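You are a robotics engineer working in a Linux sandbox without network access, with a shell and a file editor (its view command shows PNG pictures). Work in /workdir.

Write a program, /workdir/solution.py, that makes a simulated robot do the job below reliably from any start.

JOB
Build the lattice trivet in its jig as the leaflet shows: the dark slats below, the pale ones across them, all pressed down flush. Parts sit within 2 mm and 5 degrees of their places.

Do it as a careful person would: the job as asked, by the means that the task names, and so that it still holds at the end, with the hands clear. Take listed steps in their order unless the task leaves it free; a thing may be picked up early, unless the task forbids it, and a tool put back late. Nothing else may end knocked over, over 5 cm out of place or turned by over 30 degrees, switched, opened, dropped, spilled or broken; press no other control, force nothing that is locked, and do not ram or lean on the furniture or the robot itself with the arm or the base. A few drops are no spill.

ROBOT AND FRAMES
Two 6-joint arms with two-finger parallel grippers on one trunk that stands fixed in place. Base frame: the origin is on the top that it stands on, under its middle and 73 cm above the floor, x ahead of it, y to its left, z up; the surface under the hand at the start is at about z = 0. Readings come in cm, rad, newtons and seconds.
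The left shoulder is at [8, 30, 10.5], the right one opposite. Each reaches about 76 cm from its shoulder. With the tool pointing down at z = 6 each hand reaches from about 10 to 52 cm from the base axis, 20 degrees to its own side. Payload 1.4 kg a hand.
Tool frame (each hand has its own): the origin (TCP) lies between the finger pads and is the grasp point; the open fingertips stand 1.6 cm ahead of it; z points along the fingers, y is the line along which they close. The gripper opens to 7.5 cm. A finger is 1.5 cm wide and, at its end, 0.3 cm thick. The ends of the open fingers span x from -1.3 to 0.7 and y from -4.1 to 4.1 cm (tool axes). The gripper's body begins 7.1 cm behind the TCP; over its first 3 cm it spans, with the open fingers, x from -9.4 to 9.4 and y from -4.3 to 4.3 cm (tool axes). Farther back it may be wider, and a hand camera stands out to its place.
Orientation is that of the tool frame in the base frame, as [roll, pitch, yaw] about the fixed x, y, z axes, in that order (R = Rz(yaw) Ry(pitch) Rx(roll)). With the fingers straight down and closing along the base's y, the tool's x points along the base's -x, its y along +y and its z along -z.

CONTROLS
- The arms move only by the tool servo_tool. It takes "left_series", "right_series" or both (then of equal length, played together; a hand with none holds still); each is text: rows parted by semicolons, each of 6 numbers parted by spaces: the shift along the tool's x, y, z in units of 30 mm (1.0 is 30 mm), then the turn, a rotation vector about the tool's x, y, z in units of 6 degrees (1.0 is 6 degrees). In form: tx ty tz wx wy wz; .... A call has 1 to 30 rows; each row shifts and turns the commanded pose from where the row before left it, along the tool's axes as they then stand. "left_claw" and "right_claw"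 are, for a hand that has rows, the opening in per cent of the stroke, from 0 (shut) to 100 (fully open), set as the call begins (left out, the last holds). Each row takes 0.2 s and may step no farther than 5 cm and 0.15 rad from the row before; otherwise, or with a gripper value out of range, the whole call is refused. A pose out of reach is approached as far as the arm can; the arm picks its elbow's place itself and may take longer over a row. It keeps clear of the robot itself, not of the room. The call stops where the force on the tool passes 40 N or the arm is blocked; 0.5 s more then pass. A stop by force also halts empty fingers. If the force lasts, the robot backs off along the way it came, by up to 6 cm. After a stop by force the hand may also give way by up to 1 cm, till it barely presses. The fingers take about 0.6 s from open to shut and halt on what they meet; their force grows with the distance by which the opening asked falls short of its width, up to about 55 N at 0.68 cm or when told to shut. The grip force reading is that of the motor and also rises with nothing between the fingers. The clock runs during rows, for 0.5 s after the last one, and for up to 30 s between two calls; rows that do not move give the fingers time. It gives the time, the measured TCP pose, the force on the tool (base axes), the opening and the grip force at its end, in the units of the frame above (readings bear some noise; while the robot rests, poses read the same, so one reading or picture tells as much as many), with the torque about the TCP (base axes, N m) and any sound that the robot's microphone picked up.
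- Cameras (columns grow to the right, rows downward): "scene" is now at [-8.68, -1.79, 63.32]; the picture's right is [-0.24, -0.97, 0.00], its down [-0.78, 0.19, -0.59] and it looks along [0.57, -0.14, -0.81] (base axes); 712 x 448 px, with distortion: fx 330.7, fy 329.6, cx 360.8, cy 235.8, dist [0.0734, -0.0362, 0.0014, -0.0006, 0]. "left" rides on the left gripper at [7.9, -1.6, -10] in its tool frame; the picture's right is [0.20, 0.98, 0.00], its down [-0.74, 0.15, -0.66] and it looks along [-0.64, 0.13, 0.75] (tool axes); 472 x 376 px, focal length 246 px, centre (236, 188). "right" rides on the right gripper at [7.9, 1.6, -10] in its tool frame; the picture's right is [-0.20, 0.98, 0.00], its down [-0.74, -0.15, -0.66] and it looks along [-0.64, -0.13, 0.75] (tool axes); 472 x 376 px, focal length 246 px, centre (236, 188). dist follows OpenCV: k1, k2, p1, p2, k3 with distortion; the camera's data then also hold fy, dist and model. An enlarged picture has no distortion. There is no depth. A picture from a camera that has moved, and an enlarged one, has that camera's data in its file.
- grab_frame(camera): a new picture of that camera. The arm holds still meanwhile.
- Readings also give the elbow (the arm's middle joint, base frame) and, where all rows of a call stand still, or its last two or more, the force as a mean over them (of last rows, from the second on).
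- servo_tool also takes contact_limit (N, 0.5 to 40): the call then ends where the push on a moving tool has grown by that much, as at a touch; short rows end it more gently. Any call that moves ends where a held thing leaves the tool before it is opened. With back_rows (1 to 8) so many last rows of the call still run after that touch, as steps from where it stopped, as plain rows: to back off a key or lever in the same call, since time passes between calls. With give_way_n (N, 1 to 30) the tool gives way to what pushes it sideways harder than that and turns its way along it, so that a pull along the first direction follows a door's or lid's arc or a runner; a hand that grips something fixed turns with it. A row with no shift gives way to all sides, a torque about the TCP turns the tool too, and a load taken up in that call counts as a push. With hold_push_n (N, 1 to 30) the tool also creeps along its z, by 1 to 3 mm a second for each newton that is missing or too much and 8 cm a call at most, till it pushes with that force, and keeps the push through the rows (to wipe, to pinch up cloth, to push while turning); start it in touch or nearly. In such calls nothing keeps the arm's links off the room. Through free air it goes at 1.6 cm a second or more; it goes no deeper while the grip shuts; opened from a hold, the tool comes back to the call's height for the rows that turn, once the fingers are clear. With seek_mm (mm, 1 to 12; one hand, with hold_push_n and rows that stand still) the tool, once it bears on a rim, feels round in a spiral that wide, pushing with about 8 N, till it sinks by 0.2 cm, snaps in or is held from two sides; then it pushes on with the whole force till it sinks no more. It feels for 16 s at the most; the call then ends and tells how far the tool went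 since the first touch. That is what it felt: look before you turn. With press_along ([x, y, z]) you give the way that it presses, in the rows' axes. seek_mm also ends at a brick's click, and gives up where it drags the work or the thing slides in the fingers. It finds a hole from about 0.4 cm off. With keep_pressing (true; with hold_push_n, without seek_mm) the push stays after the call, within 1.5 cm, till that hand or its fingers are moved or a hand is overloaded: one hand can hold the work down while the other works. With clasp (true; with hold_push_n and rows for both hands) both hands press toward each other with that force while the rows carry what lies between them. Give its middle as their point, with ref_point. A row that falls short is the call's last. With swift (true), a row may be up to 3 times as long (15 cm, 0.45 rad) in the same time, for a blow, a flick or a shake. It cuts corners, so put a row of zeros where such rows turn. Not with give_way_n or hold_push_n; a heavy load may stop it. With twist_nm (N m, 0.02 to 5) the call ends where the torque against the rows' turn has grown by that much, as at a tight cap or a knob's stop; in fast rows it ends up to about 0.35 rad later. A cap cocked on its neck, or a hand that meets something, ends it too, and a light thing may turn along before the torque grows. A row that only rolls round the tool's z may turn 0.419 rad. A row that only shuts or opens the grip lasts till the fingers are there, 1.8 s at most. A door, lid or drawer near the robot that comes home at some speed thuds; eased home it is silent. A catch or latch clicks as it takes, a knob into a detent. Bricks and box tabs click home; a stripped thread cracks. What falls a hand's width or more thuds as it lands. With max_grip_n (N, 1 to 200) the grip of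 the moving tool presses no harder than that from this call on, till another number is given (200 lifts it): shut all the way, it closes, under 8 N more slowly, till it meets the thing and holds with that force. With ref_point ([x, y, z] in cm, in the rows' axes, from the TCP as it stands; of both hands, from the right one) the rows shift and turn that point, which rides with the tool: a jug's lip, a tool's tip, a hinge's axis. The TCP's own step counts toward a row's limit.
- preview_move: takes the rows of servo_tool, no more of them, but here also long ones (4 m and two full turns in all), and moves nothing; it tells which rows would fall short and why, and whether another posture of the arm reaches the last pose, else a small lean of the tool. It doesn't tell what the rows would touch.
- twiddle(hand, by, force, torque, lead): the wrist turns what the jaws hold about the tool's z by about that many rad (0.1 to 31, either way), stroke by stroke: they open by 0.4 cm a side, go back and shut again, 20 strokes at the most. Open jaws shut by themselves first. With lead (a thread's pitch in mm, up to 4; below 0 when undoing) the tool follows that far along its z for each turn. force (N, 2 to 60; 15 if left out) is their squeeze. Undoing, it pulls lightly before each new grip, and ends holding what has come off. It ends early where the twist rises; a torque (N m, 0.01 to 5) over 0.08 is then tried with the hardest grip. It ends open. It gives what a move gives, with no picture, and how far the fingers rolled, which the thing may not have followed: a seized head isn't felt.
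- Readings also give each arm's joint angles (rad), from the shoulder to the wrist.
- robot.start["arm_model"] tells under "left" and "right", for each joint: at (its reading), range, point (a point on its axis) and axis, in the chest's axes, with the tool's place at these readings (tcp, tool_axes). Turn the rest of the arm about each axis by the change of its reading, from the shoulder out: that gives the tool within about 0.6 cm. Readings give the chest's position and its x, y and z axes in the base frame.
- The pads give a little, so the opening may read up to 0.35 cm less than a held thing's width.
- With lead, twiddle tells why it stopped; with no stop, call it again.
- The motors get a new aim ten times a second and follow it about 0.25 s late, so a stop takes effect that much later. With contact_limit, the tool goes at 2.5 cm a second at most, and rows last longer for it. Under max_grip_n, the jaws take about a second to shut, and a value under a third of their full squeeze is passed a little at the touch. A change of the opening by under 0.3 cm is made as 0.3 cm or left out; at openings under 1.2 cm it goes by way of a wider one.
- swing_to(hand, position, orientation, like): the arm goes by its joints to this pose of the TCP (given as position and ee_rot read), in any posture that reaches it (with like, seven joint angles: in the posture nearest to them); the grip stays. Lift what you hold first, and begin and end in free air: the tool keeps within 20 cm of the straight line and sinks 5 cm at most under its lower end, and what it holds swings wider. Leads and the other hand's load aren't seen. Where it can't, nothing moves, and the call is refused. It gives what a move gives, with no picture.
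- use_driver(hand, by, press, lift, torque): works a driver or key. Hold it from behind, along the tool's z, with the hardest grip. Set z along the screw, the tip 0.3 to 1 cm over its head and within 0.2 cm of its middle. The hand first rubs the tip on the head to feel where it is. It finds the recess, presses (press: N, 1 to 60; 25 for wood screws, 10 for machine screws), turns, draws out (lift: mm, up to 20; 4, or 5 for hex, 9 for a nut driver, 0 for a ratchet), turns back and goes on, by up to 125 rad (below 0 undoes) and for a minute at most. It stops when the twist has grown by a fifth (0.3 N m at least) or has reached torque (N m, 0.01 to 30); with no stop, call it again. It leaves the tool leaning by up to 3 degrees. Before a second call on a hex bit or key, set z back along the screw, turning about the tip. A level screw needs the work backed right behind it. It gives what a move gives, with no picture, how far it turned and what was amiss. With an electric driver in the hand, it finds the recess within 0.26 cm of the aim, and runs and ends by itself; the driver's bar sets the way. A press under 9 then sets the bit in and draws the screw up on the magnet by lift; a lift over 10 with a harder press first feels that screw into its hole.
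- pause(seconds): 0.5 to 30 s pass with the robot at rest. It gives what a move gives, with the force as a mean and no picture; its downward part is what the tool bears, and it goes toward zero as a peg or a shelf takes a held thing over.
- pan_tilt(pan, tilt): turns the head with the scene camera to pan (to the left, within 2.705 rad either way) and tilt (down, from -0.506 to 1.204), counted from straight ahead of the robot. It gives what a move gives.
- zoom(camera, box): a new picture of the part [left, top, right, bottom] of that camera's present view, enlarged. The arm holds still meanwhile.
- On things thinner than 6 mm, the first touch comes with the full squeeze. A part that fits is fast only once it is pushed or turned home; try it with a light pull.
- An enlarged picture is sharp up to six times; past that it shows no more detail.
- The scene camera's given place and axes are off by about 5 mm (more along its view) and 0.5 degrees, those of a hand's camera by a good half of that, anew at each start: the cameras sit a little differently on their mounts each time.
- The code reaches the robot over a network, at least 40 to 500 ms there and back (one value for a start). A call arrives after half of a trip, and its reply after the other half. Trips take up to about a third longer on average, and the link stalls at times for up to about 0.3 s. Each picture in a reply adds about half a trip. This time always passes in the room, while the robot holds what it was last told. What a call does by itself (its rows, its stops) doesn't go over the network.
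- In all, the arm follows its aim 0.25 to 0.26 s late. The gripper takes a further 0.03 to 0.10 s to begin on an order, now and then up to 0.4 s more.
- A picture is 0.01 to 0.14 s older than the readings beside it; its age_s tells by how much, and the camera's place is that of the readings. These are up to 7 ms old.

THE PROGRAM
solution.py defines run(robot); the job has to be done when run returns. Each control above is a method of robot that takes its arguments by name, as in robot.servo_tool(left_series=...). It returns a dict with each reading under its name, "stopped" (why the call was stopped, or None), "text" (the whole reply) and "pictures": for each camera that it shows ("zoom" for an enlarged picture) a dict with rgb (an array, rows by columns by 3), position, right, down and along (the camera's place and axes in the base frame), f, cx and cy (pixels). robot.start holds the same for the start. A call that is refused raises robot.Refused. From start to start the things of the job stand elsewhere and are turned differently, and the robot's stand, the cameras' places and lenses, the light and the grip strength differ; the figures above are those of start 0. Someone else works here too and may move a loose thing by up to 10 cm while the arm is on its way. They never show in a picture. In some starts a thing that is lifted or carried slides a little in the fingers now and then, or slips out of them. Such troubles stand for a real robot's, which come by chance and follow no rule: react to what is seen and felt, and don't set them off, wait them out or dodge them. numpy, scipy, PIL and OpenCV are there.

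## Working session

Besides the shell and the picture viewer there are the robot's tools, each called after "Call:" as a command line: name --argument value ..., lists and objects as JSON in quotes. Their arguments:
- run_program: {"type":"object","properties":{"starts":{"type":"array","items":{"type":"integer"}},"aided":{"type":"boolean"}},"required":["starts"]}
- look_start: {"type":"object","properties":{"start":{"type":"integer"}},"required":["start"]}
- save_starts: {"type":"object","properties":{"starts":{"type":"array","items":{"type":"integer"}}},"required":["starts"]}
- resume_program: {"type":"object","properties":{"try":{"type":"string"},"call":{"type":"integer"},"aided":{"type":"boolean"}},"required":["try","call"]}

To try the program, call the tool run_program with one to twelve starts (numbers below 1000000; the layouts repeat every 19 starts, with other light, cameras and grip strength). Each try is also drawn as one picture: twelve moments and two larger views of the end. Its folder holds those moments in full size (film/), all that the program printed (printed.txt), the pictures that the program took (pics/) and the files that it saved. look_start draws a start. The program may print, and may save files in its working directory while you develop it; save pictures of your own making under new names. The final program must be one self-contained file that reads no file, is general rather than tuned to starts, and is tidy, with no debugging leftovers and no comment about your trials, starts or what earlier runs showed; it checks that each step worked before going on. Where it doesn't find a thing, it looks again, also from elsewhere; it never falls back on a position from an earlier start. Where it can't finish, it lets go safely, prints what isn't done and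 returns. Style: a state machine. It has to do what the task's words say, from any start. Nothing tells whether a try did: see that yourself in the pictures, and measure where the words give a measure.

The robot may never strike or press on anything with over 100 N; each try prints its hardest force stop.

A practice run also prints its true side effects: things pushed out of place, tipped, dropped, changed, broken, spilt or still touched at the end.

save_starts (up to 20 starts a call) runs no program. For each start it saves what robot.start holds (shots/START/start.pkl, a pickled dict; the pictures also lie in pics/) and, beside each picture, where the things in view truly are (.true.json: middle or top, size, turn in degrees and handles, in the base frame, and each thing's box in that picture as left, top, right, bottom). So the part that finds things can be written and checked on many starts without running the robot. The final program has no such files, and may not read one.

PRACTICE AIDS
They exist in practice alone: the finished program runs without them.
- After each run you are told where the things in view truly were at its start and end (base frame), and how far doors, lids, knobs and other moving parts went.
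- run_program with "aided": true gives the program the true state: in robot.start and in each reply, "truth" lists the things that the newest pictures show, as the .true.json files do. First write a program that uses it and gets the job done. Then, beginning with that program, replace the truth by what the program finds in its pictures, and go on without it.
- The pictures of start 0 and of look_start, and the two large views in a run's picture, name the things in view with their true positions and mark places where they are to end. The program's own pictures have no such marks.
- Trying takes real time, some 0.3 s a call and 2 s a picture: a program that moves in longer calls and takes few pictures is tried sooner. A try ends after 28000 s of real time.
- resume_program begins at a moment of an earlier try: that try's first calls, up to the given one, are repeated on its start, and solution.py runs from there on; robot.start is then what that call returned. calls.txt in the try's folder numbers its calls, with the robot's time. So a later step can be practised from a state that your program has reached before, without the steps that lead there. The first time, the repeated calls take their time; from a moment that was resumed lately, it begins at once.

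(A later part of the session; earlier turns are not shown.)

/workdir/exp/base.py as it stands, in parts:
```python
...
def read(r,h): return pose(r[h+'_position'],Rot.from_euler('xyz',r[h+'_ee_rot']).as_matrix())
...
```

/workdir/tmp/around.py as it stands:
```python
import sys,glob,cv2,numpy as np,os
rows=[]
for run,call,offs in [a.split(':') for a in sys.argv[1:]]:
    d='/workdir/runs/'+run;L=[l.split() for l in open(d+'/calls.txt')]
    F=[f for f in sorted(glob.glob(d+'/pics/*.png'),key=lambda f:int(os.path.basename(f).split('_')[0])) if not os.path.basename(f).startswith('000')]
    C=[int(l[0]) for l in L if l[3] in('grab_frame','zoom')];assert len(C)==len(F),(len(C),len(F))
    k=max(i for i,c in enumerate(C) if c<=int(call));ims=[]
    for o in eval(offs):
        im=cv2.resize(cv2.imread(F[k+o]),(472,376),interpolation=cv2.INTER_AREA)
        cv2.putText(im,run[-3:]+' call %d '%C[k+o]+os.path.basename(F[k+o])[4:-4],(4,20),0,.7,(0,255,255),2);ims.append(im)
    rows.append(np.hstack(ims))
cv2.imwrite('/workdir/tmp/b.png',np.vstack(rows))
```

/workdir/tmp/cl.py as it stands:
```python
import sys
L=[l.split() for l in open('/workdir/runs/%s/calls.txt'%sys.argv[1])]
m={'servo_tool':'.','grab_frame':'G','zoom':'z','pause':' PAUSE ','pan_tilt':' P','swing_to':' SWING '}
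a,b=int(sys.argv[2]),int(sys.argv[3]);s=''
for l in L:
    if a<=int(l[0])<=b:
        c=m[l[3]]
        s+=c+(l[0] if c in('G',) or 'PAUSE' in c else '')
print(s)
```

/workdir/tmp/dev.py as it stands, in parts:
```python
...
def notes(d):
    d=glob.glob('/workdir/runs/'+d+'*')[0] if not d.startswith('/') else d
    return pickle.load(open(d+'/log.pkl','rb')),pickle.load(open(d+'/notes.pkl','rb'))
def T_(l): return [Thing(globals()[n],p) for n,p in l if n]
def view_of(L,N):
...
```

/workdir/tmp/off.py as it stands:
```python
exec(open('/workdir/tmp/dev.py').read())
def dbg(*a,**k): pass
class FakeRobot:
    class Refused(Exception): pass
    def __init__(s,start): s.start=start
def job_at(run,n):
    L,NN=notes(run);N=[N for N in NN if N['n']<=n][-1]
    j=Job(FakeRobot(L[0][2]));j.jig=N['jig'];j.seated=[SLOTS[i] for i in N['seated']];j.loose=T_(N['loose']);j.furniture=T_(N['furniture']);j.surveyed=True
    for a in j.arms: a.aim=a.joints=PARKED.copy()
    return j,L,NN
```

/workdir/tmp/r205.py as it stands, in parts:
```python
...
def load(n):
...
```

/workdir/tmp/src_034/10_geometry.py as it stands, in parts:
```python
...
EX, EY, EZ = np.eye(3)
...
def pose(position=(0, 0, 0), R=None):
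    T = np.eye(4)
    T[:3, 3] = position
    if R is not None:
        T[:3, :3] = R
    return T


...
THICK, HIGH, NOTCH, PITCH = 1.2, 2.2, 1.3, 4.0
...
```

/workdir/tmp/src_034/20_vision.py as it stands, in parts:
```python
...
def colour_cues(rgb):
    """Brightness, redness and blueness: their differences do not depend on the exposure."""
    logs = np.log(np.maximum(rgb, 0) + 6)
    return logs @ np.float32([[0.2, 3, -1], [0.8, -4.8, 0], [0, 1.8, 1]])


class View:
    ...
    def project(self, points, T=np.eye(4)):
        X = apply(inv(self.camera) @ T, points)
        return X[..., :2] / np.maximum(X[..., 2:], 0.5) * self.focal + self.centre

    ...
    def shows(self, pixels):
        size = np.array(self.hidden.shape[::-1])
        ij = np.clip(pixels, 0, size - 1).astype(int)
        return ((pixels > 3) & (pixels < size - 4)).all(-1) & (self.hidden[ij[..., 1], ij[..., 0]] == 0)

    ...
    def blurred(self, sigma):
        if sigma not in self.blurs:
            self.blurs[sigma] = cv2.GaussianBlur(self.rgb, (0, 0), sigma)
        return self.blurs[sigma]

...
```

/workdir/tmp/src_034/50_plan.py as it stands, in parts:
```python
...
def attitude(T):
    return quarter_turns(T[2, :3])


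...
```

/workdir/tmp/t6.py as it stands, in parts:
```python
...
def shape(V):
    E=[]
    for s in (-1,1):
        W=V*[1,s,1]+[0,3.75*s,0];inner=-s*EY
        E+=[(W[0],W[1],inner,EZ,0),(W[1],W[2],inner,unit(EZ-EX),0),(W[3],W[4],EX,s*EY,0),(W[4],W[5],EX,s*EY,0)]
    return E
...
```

View /workdir/tmp/b.png

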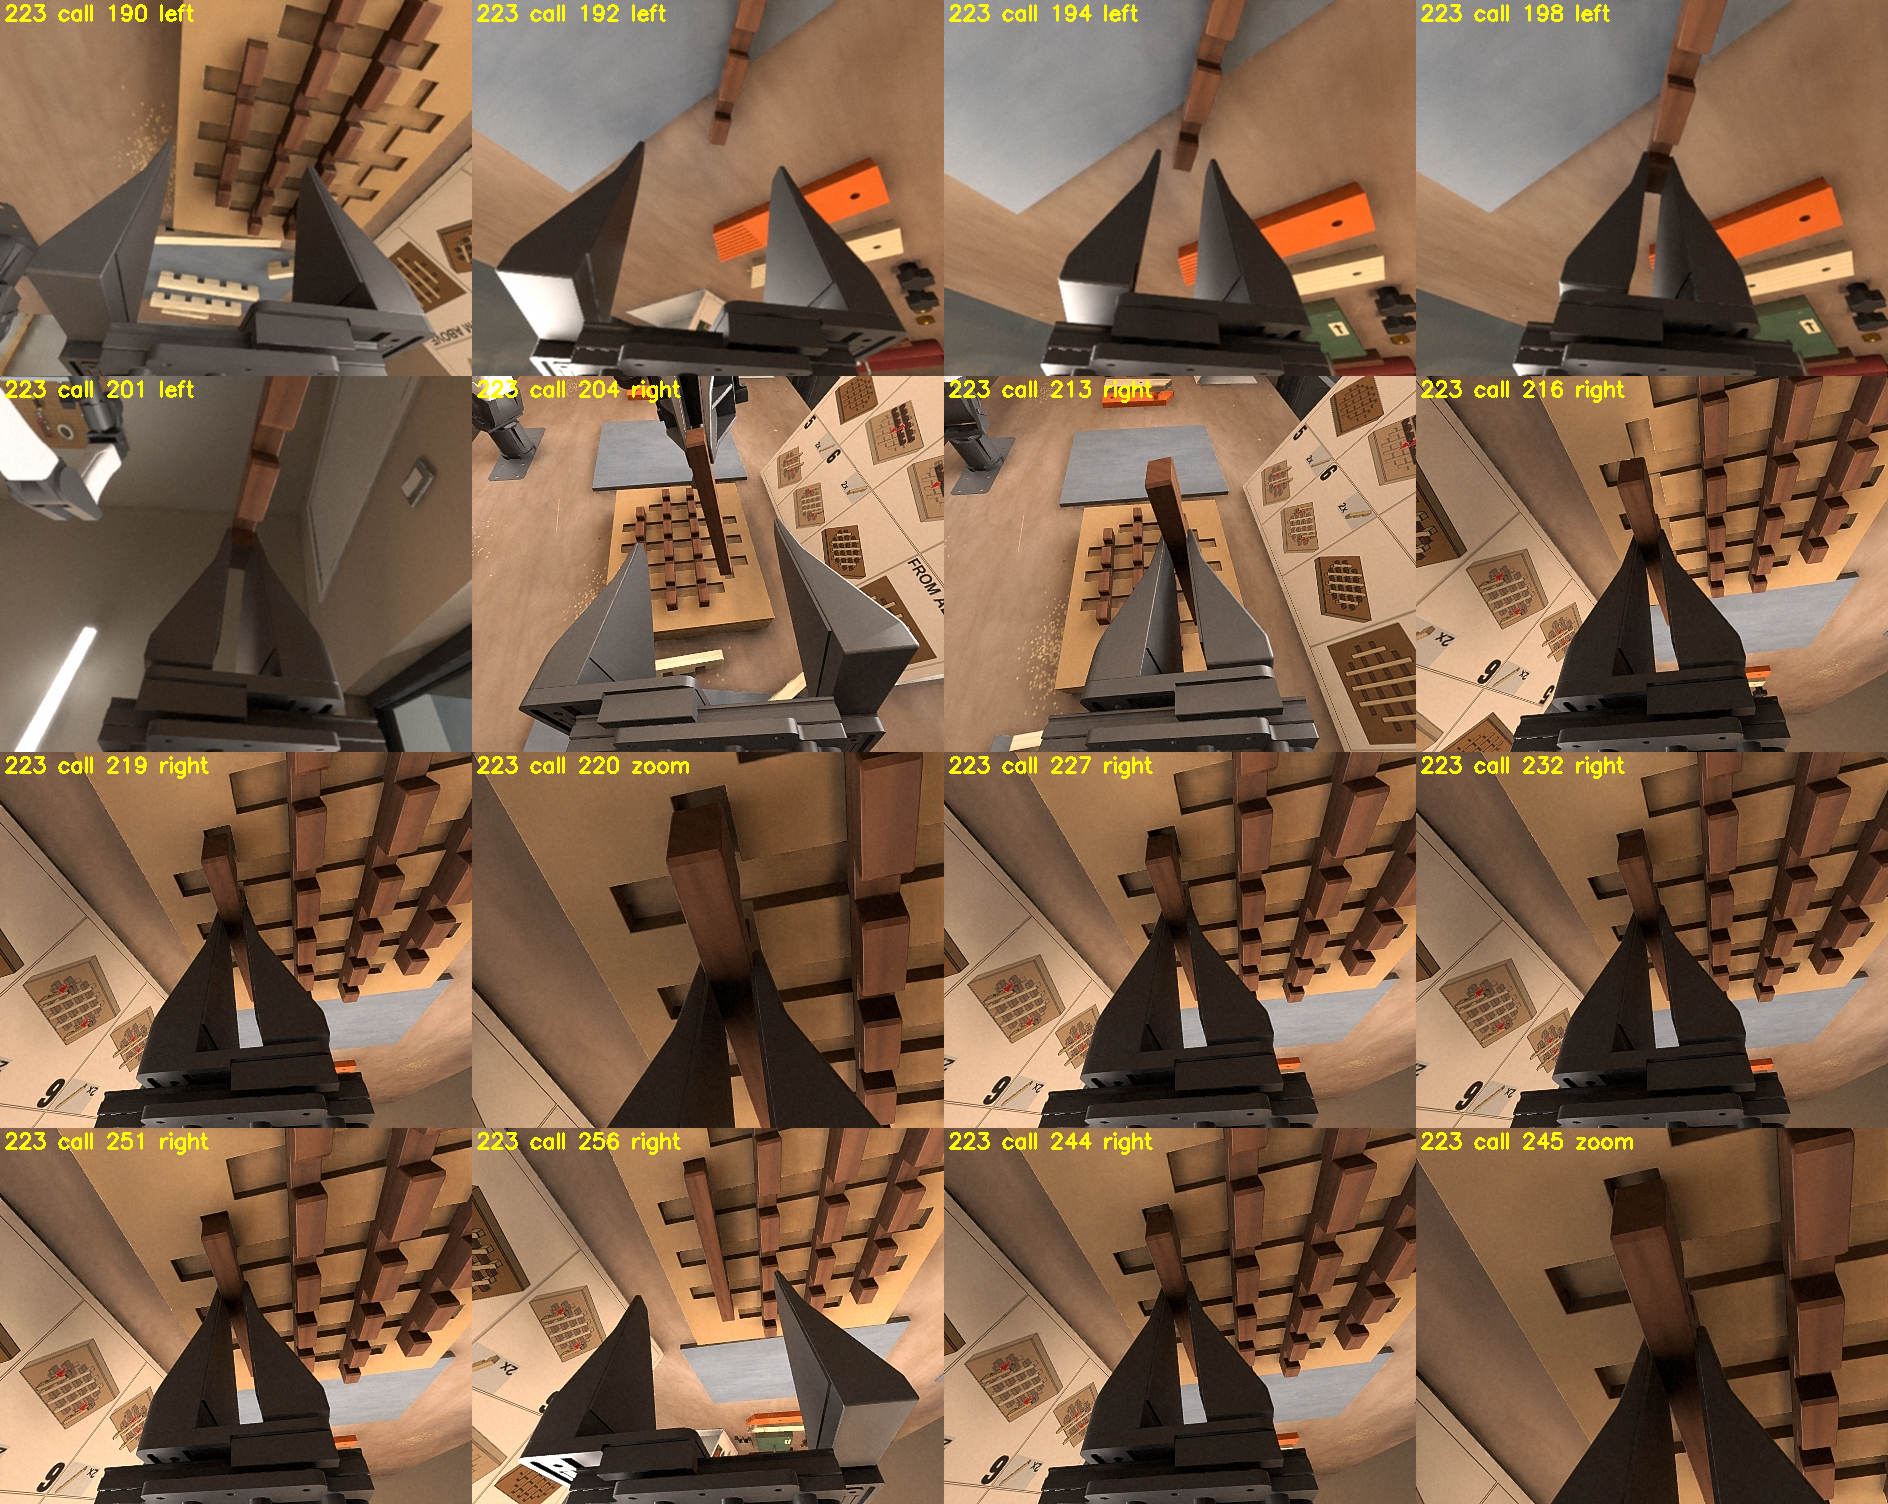

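View /workdir/tmp/a.png

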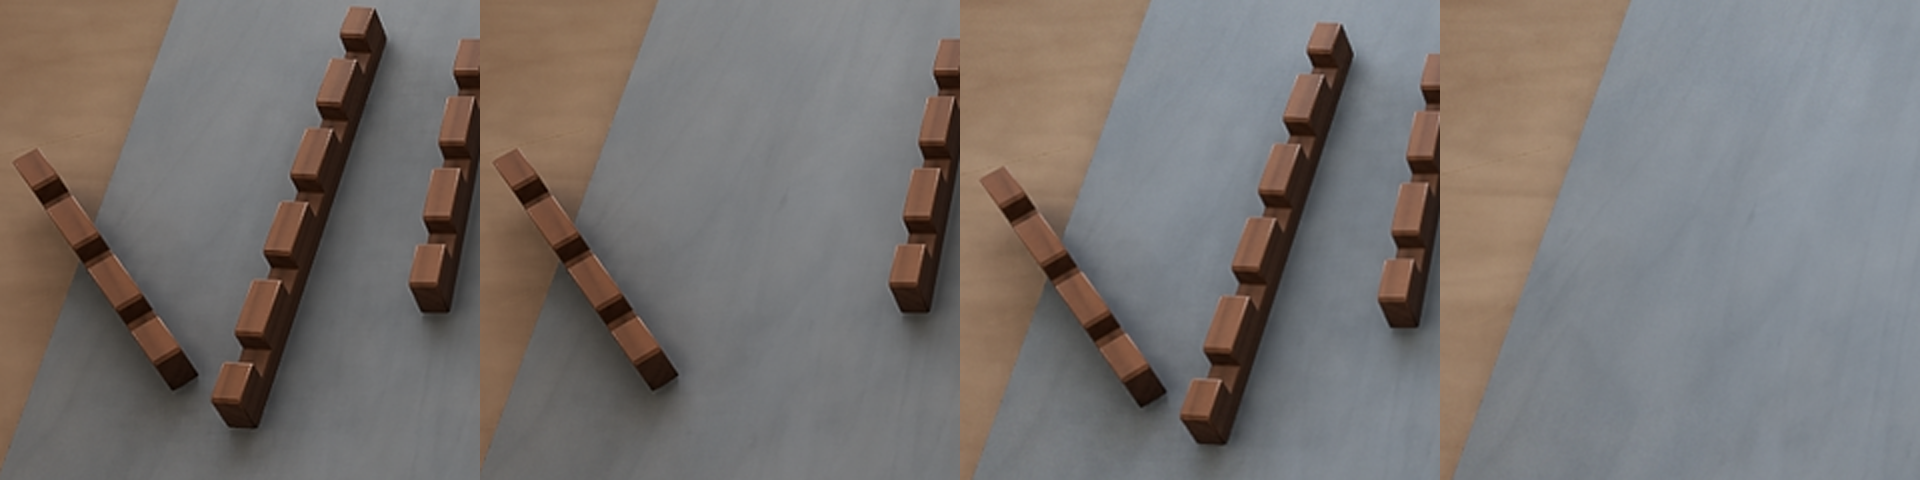

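```bash
cd /workdir && cat > tmp/notch.py <<'E'
import os
os.environ['OMP_NUM_THREADS']=os.environ['OPENBLAS_NUM_THREADS']='1'
exec(open('/workdir/tmp/off.py').read())
from multiprocessing import Pool
SS=np.arange(-1.5,1.51,.1)
def profile(v,kind,T):
    P=(kind.notches[:,None]+SS)[...,None,None]*EX+np.array([-.2,0,.2])[:,None]*EY+EZ*np.sign(T[2,2])*HIGH/2
    px=v.project(P.reshape(len(kind.notches),-1,3),T).astype(np.float32)
    c=colour_cues(cv2.remap(v.blurred(.7),px,None,cv2.INTER_LINEAR)).reshape(len(kind.notches),len(SS),3,3).mean(2)
    return c,v.shows(px).reshape(len(kind.notches),len(SS),3).all(2)
def strip(v,kind,T):
    x,y=np.meshgrid(np.arange(-11,11,.1),np.arange(-1.5,1.5,.1))
    px=v.project(np.dstack([x,y,0*x+np.sign(T[2,2])*HIGH/2]),T).astype(np.float32)
    return np.clip(cv2.remap(v.rgb,px,None,cv2.INTER_LINEAR),0,255).astype(np.uint8)[...,::-1]
def one(d):
    try: L,NN=notes(d)
    except Exception: return []
    R=[]
    for N in NN:
        tag=N['tag'].split()[0]
        if tag not in('survey','lying','verify'): continue
        v=view_of(L,N);th=[t for t in T_(N['things']) if isinstance(t.shape,Slat)]
        for t in th:
            if attitude(t.pose)%2: continue
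            seated=tag=='verify' or t.pose[2,3]>4
            if tag=='survey' and seated and t.shape.look=='dark' and len(N['seated'])>4: continue
            c,ok=profile(v,*t)
            R.append(dict(d=d[-12:],n=N['n'],tag=tag,kind=t.shape.name,att=attitude(t.pose),seated=seated,c=c,ok=ok,im=strip(v,*t)))
    return R
if __name__=='__main__':
    R=sum(Pool(2).map(one,sorted(glob.glob('/workdir/runs/0[23]*'))),[])
    pickle.dump(R,open('/workdir/tmp/notch.pkl','wb'));print(len(R))
E
time python3 tmp/notch.py
cat > tmp/notch2.py <<'E'
exec(open('/workdir/tmp/notch.py').read().split('def one')[0])
R=pickle.load(open('/workdir/tmp/notch.pkl','rb'))
def score(r):
    c,ok=r['c'],r['ok'];inner=abs(SS)<.46;a=(SS<-.85)&(SS>-1.25);b=(SS>.85)&(SS<1.25)
    use=ok[:,abs(SS)<1.25].all(1)
    if not use.any(): return np.nan
    A,B=c[:,a].mean(1)[:,None],c[:,b].mean(1)[:,None]
    d=np.minimum(np.linalg.norm(c[:,inner]-A,axis=2),np.linalg.norm(c[:,inner]-B,axis=2)).mean(1)
    return np.median(d[use])
G={}
for r in R:
    r['s']=score(r);r['up']=('dark' in r['kind'])==(r['att']==0)
    G.setdefault((r['tag'],r['kind'].split()[1],r['seated'],'notched' if r['up'] else 'smooth'),[]).append(r)
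for k in sorted(G):
    s=np.array([r['s'] for r in G[k]]);print(k,len(s),'nan',np.isnan(s).sum(),np.round(np.nanpercentile(s,[0,1,5,50,95,99,100]),3).tolist())
ims=[]
for up in(True,False):
    W=sorted([r for r in R if r['up']==up and np.isfinite(r['s'])],key=lambda r:r['s']*(1 if up else -1))[:32]
    for r in W:
        im=cv2.resize(r['im'],None,fx=2,fy=2);cv2.putText(im,'%s %d %s %s %.2f'%(r['d'],r['n'],r['tag'],'N' if up else 'S',r['s']),(2,12),0,.45,(0,255,0),1);ims.append(im)
cv2.imwrite('/workdir/tmp/a.png',np.hstack([np.vstack(ims[i:i+16]) for i in range(0,64,16)]))
E
python3 tmp/notch2.py
```

```text
3902
('lying', 'dark', np.False_, 'notched') 423 nan 0 [0.013, 0.054, 0.534, 1.373, 1.764, 1.932, 2.096]
('lying', 'dark', np.True_, 'notched') 14 nan 0 [0.335, 0.345, 0.384, 0.837, 1.315, 1.5, 1.546]
('lying', 'pale', np.False_, 'notched') 4 nan 0 [0.471, 0.473, 0.48, 0.831, 1.151, 1.154, 1.155]
('lying', 'pale', np.False_, 'smooth') 793 nan 0 [0.007, 0.009, 0.011, 0.024, 0.056, 0.094, 0.109]
('lying', 'pale', np.True_, 'smooth') 20 nan 0 [0.009, 0.011, 0.017, 0.034, 0.098, 0.137, 0.146]
('survey', 'dark', np.False_, 'notched') 437 nan 0 [0.405, 0.43, 0.553, 0.761, 1.175, 1.301, 1.369]
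('survey', 'dark', np.True_, 'notched') 341 nan 0 [0.293, 0.335, 0.387, 0.944, 1.236, 1.31, 1.352]
('survey', 'pale', np.False_, 'notched') 7 nan 0 [0.72, 0.72, 0.72, 0.723, 0.787, 0.787, 0.787]
('survey', 'pale', np.False_, 'smooth') 1082 nan 0 [0.003, 0.004, 0.005, 0.008, 0.014, 0.018, 0.022]
('survey', 'pale', np.True_, 'smooth') 306 nan 3 [0.003, 0.004, 0.005, 0.007, 0.012, 0.014, 0.021]
('verify', 'dark', True, 'notched') 212 nan 0 [0.259, 0.283, 0.318, 0.674, 1.412, 1.536, 1.538]
('verify', 'pale', True, 'smooth') 263 nan 0 [0.006, 0.008, 0.01, 0.021, 0.037, 0.051, 0.072]
real	0m40.363s
user	1m8.227s
sys	0m4.075s
```

View /workdir/tmp/a.png

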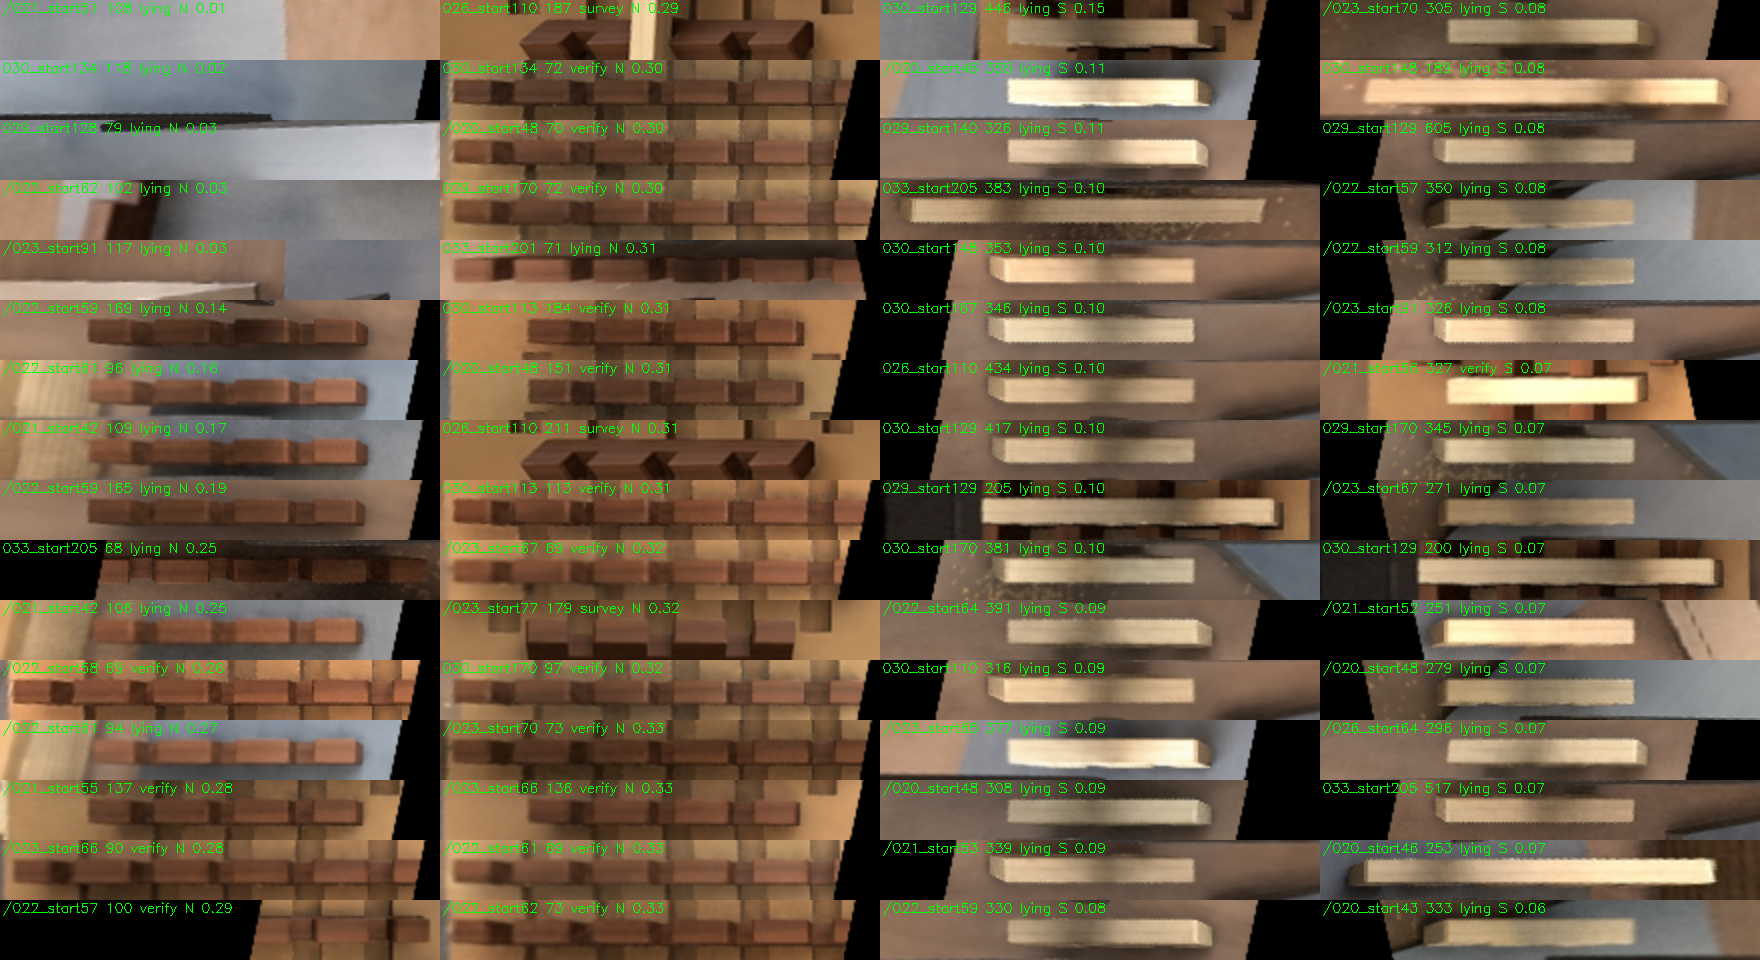

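```bash
cd /workdir && for r in 034_start212 034_start213 031_start204 031_start209 034_start216; do python3 tmp/cl.py $r 0 330; done; python3 tmp/around.py 034_start223:59:0,1,2,3 034_start223:80:0,1,2,3 034_start223:93:0,1,9,10 034_start223:117:1,2,3,4; sed -n 93,102p runs/034_start223/calls.txt
```

```text
.. PG4zzzzzz..G13.G15..G18.G20.G22....G27.G29.G31.G33.G35.. PG39zzzzzz.G47.G49...G53.G55.G57z......G65....G70.G72..G75...G79.G81.G83z......G91....G96....G101.G103...G107.G109..G112z......G120....G125z........G135....G140...G144.G146...G150.G152..G155z....G161....G166..G169.G171....G176..G179..G182z....G188....G193.. PG197zzzzzz.G205.G207....G212.G214..G217z........G227....G232.. PG236zzzzzz.G244...G248....G253.G255.G257z..........G269....G274.G276..G279...G283.G285..G288z......G296....G301.G303.G305...G309.G311..G314z........G324....G329.
.. PG4zzzzzz..G13.G15.G17..G20.G22....G27.G29.G31..G34.G36.. PG40zzzzzz.G48.G50....G55.G57.G59z..........G71....G76.G78.G80....G85.G87.G89z........G99....G104.G106...G110....G115.G117.G119z...G124....G129.G131..G134...G138.G140..G143z....G149....G154.G156..G159....G164.G166.G168z.....G175....G180.. PG184zzzzzz.G192..G195...G199.G201..G204z...............G221....G226.. PG230zzzzzz.G238.G240...G244.G246.G248z......G256....G261.G263.G265...G269.G271.G273z............G287....G292.G294...G298....G303.G305.G307z....G313....G318.G320..G323...G327.G329.
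.. PG4zzzzzz..G13.G15.G17..G20.G22....G27.G29.G31..G34.G36.. PG40zzzzzz.G48.G50...G54.G56..G59z..........G71....G76....G81....G86....G91.G93.G95z......G103....G108...G112.G114...G118.G120..G123z....G129....G134.G136.G138...G142.G144..G147z...G152....G157.G159.G161...G165.G167..G170z.......G179....G184.. PG188zzzzzz.G196.G198...G202.G204.G206z.....G213....G218.. PG222zzzzzz.G230.G232...G236.G238.G240z......G248....G253.G255..G258...G262.G264.G266z.....G273....G278.G280..G283....G288.G290.G292z....G298....G303.G305.G307...G311.G313.G315z.......G324....G329.
.. PG4zzzzzz..G13.G15.G17..G20.G22....G27.G29.G31..G34.G36.. PG40zzzzzz..G49.G51...G55.G57.G59z.....G66....G71.G73...G77...G81..G84.G86z...........G99....G104 PAUSE 105.... PG111zzzzzz.G119.G121...G125.G127..G130z...G135....G140.G142..G145...G149.G151.......G159.G161...G165.G167.G169z.......G178....G183.. PG187zzzzzz.G195.G197...G201.G203.G205z.......G214....G219.. PG223zzzzzz.G231..G234...G238.G240.G242z.......G251....G256.G258.G260...G264...G268.G270........G279.G281.G283z...........G296....G301...G305.G307...G311.G313..G316z.......G325....G330
.. PG4zzzzzz..G13.G15.G17..G20.G22....G27.G29..G32.G34.G36.. PG40zzzzzz.G48.G50...G54.G56.G58z.....G65....G70.G72..G75...G79.G81..G84z.....G91....G96.G98.G100...G104.G106..G109z....G115....G120.G122.G124...G128.G130.G132z...G137....G142.. PG146zzzzzz.G154.G156...G160.G162.G164z...........G177....G182. PG185zzzzzz.G193.G195...G199.G201.G203z.....G210....G215. PG218zzzzzz..G227...G231....G236.G238.G240z.......G249....G254.. PG258zzzzzz.G266.G268...G272.G274.G276z.........G287....G292.G294.G296...G300.G302.......G310..G313....G318.G320..G323z......
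93 196.4 s grab_frame
94 196.8 s zoom
95 197.9 s servo_tool
96 198.9 s servo_tool
97 200.9 s servo_tool
98 202.1 s servo_tool
99 203.0 s servo_tool
100 203.8 s swing_to
101 205.4 s pause
102 206.8 s servo_tool
```

View /workdir/tmp/b.png

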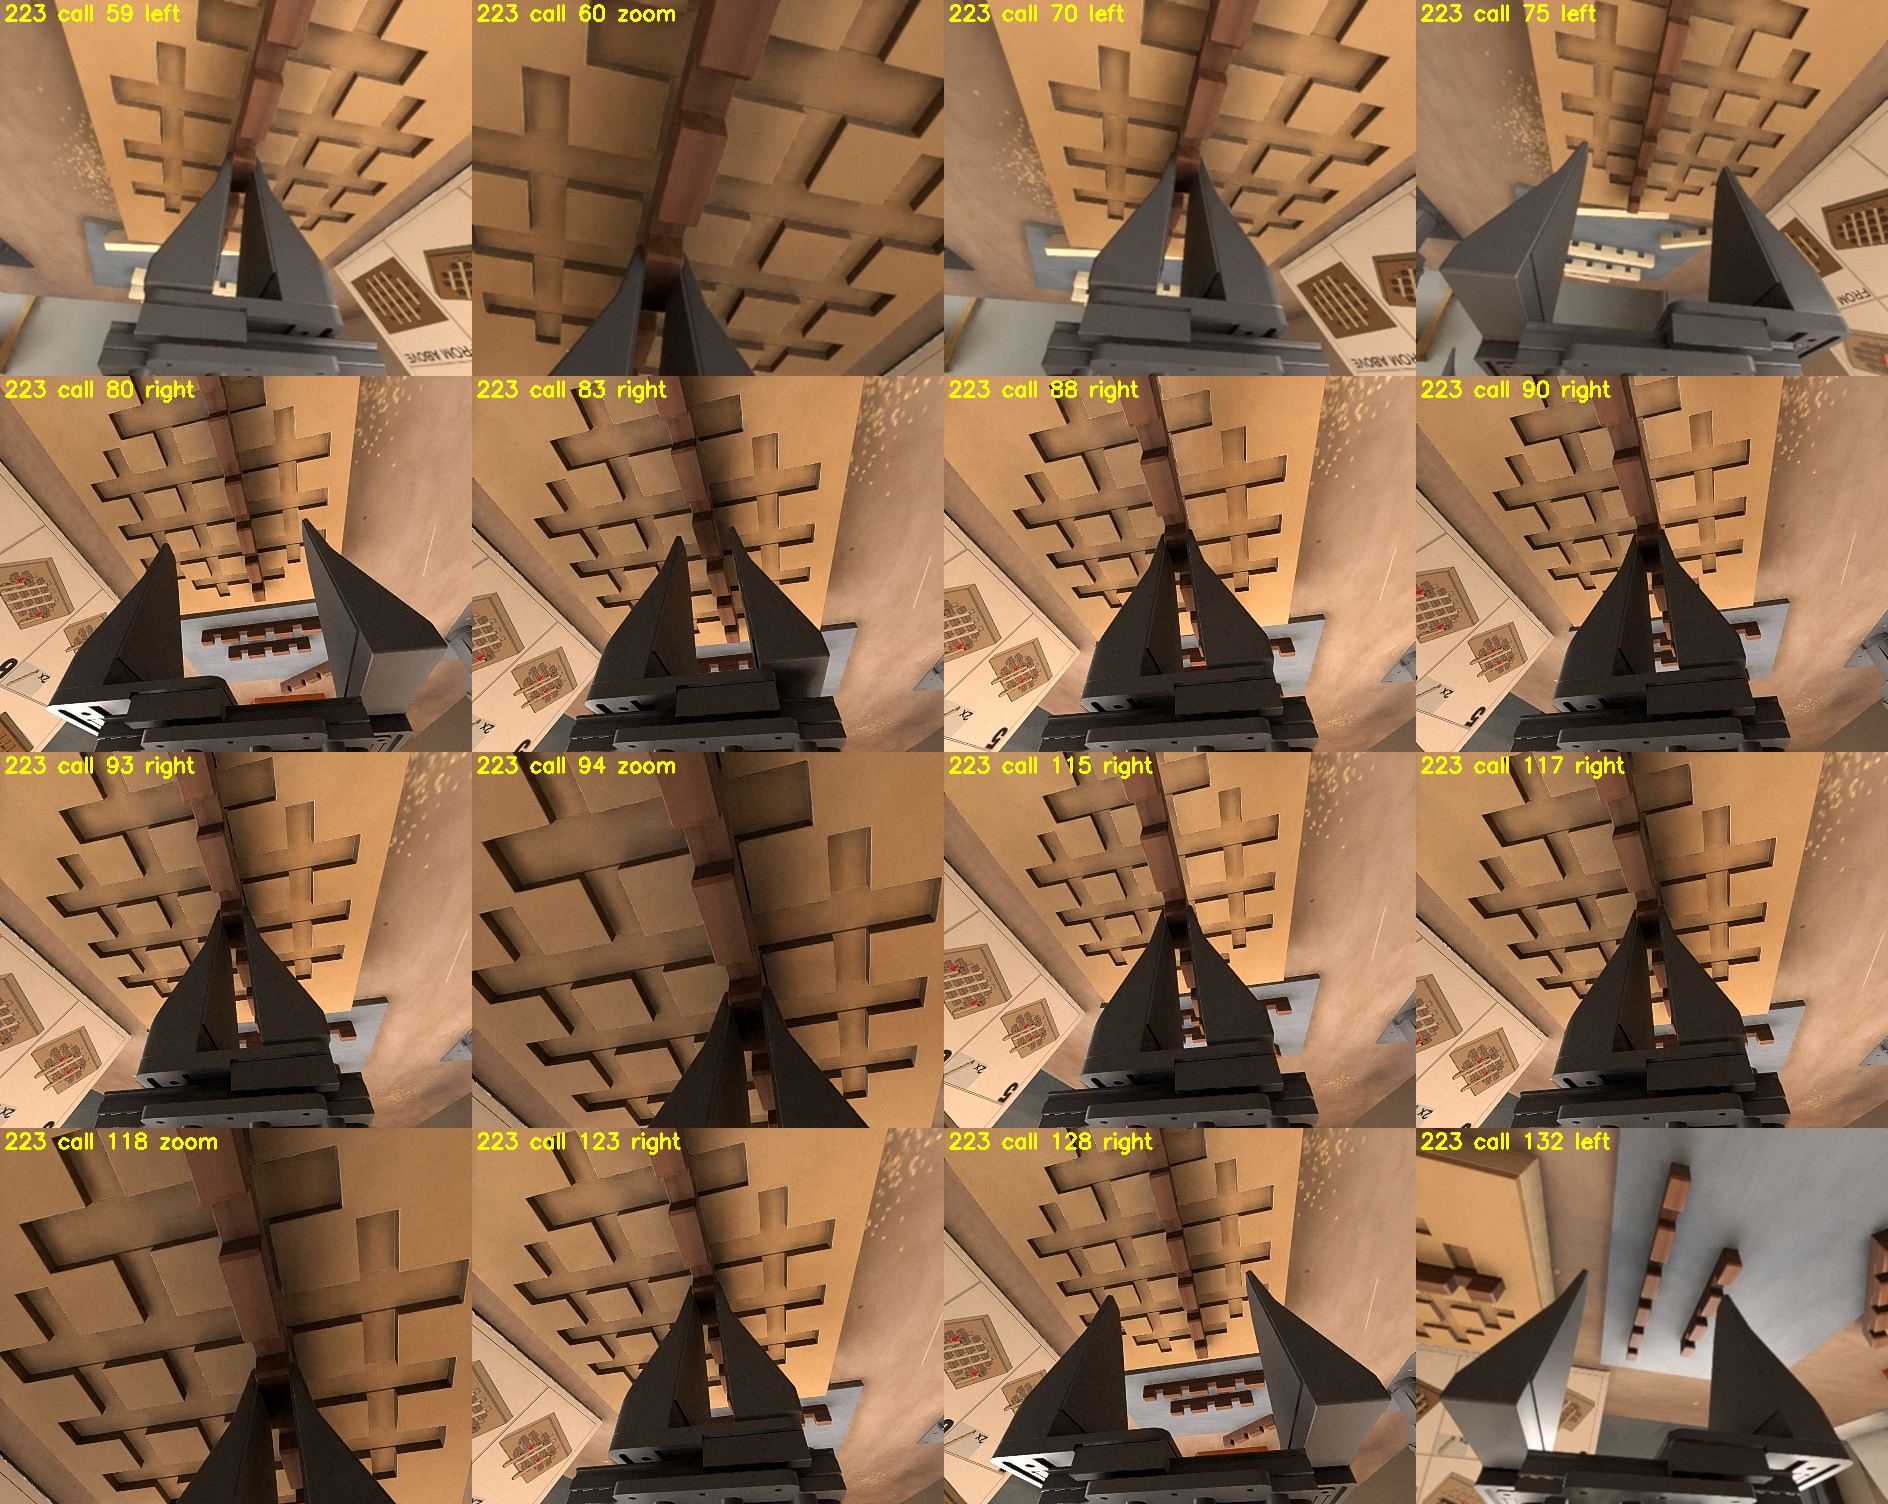

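```bash
cd /workdir; ls; wc -l src/*; cat build.sh; diff -rq src tmp/src_034; cat tmp/notch.py; cat tmp/notch2.py
```

```text
__pycache__
build.sh
exp
pics
runs
shots
solution.py
src
start0
tmp
  198 src/10_geometry.py
  197 src/20_vision.py
  346 src/30_survey.py
  334 src/40_arm.py
  236 src/50_plan.py
  524 src/60_job.py
   23 src/90_rec.py
 1858 total
#!/bin/bash
cd /workdir
if [ "$1" = final ]; then cat src/[0-8]*.py | grep -v '  #D$' > solution.py; else cat src/*.py $1 > solution.py; fi
python -m py_compile solution.py && wc -l solution.py
import os
os.environ['OMP_NUM_THREADS']=os.environ['OPENBLAS_NUM_THREADS']='1'
exec(open('/workdir/tmp/off.py').read())
from multiprocessing import Pool
SS=np.arange(-1.5,1.51,.1)
def profile(v,kind,T):
    P=(kind.notches[:,None]+SS)[...,None,None]*EX+np.array([-.2,0,.2])[:,None]*EY+EZ*np.sign(T[2,2])*HIGH/2
    px=v.project(P.reshape(len(kind.notches),-1,3),T).astype(np.float32)
    c=colour_cues(cv2.remap(v.blurred(.7),px,None,cv2.INTER_LINEAR)).reshape(len(kind.notches),len(SS),3,3).mean(2)
    return c,v.shows(px).reshape(len(kind.notches),len(SS),3).all(2)
def strip(v,kind,T):
    x,y=np.meshgrid(np.arange(-11,11,.1),np.arange(-1.5,1.5,.1))
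    px=v.project(np.dstack([x,y,0*x+np.sign(T[2,2])*HIGH/2]),T).astype(np.float32)
    return np.clip(cv2.remap(v.rgb,px,None,cv2.INTER_LINEAR),0,255).astype(np.uint8)[...,::-1]
def one(d):
    try: L,NN=notes(d)
    except Exception: return []
    R=[]
    for N in NN:
        tag=N['tag'].split()[0]
        if tag not in('survey','lying','verify'): continue
        v=view_of(L,N);th=[t for t in T_(N['things']) if isinstance(t.shape,Slat)]
        for t in th:
            if attitude(t.pose)%2: continue
            seated=tag=='verify' or t.pose[2,3]>4
            if tag=='survey' and seated and t.shape.look=='dark' and len(N['seated'])>4: continue
            c,ok=profile(v,*t)
            R.append(dict(d=d[-12:],n=N['n'],tag=tag,kind=t.shape.name,att=attitude(t.pose),seated=seated,c=c,ok=ok,im=strip(v,*t)))
    return R
if __name__=='__main__':
    R=sum(Pool(2).map(one,sorted(glob.glob('/workdir/runs/0[23]*'))),[])
    pickle.dump(R,open('/workdir/tmp/notch.pkl','wb'));print(len(R))
exec(open('/workdir/tmp/notch.py').read().split('def one')[0])
R=pickle.load(open('/workdir/tmp/notch.pkl','rb'))
def score(r):
    c,ok=r['c'],r['ok'];inner=abs(SS)<.46;a=(SS<-.85)&(SS>-1.25);b=(SS>.85)&(SS<1.25)
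    use=ok[:,abs(SS)<1.25].all(1)
    if not use.any(): return np.nan
    A,B=c[:,a].mean(1)[:,None],c[:,b].mean(1)[:,None]
    d=np.minimum(np.linalg.norm(c[:,inner]-A,axis=2),np.linalg.norm(c[:,inner]-B,axis=2)).mean(1)
    return np.median(d[use])
G={}
for r in R:
    r['s']=score(r);r['up']=('dark' in r['kind'])==(r['att']==0)
    G.setdefault((r['tag'],r['kind'].split()[1],r['seated'],'notched' if r['up'] else 'smooth'),[]).append(r)
for k in sorted(G):
    s=np.array([r['s'] for r in G[k]]);print(k,len(s),'nan',np.isnan(s).sum(),np.round(np.nanpercentile(s,[0,1,5,50,95,99,100]),3).tolist())
ims=[]
for up in(True,False):
    W=sorted([r for r in R if r['up']==up and np.isfinite(r['s'])],key=lambda r:r['s']*(1 if up else -1))[:32]
    for r in W:
        im=cv2.resize(r['im'],None,fx=2,fy=2);cv2.putText(im,'%s %d %s %s %.2f'%(r['d'],r['n'],r['tag'],'N' if up else 'S',r['s']),(2,12),0,.45,(0,255,0),1);ims.append(im)
cv2.imwrite('/workdir/tmp/a.png',np.hstack([np.vstack(ims[i:i+16]) for i in range(0,64,16)]))
```

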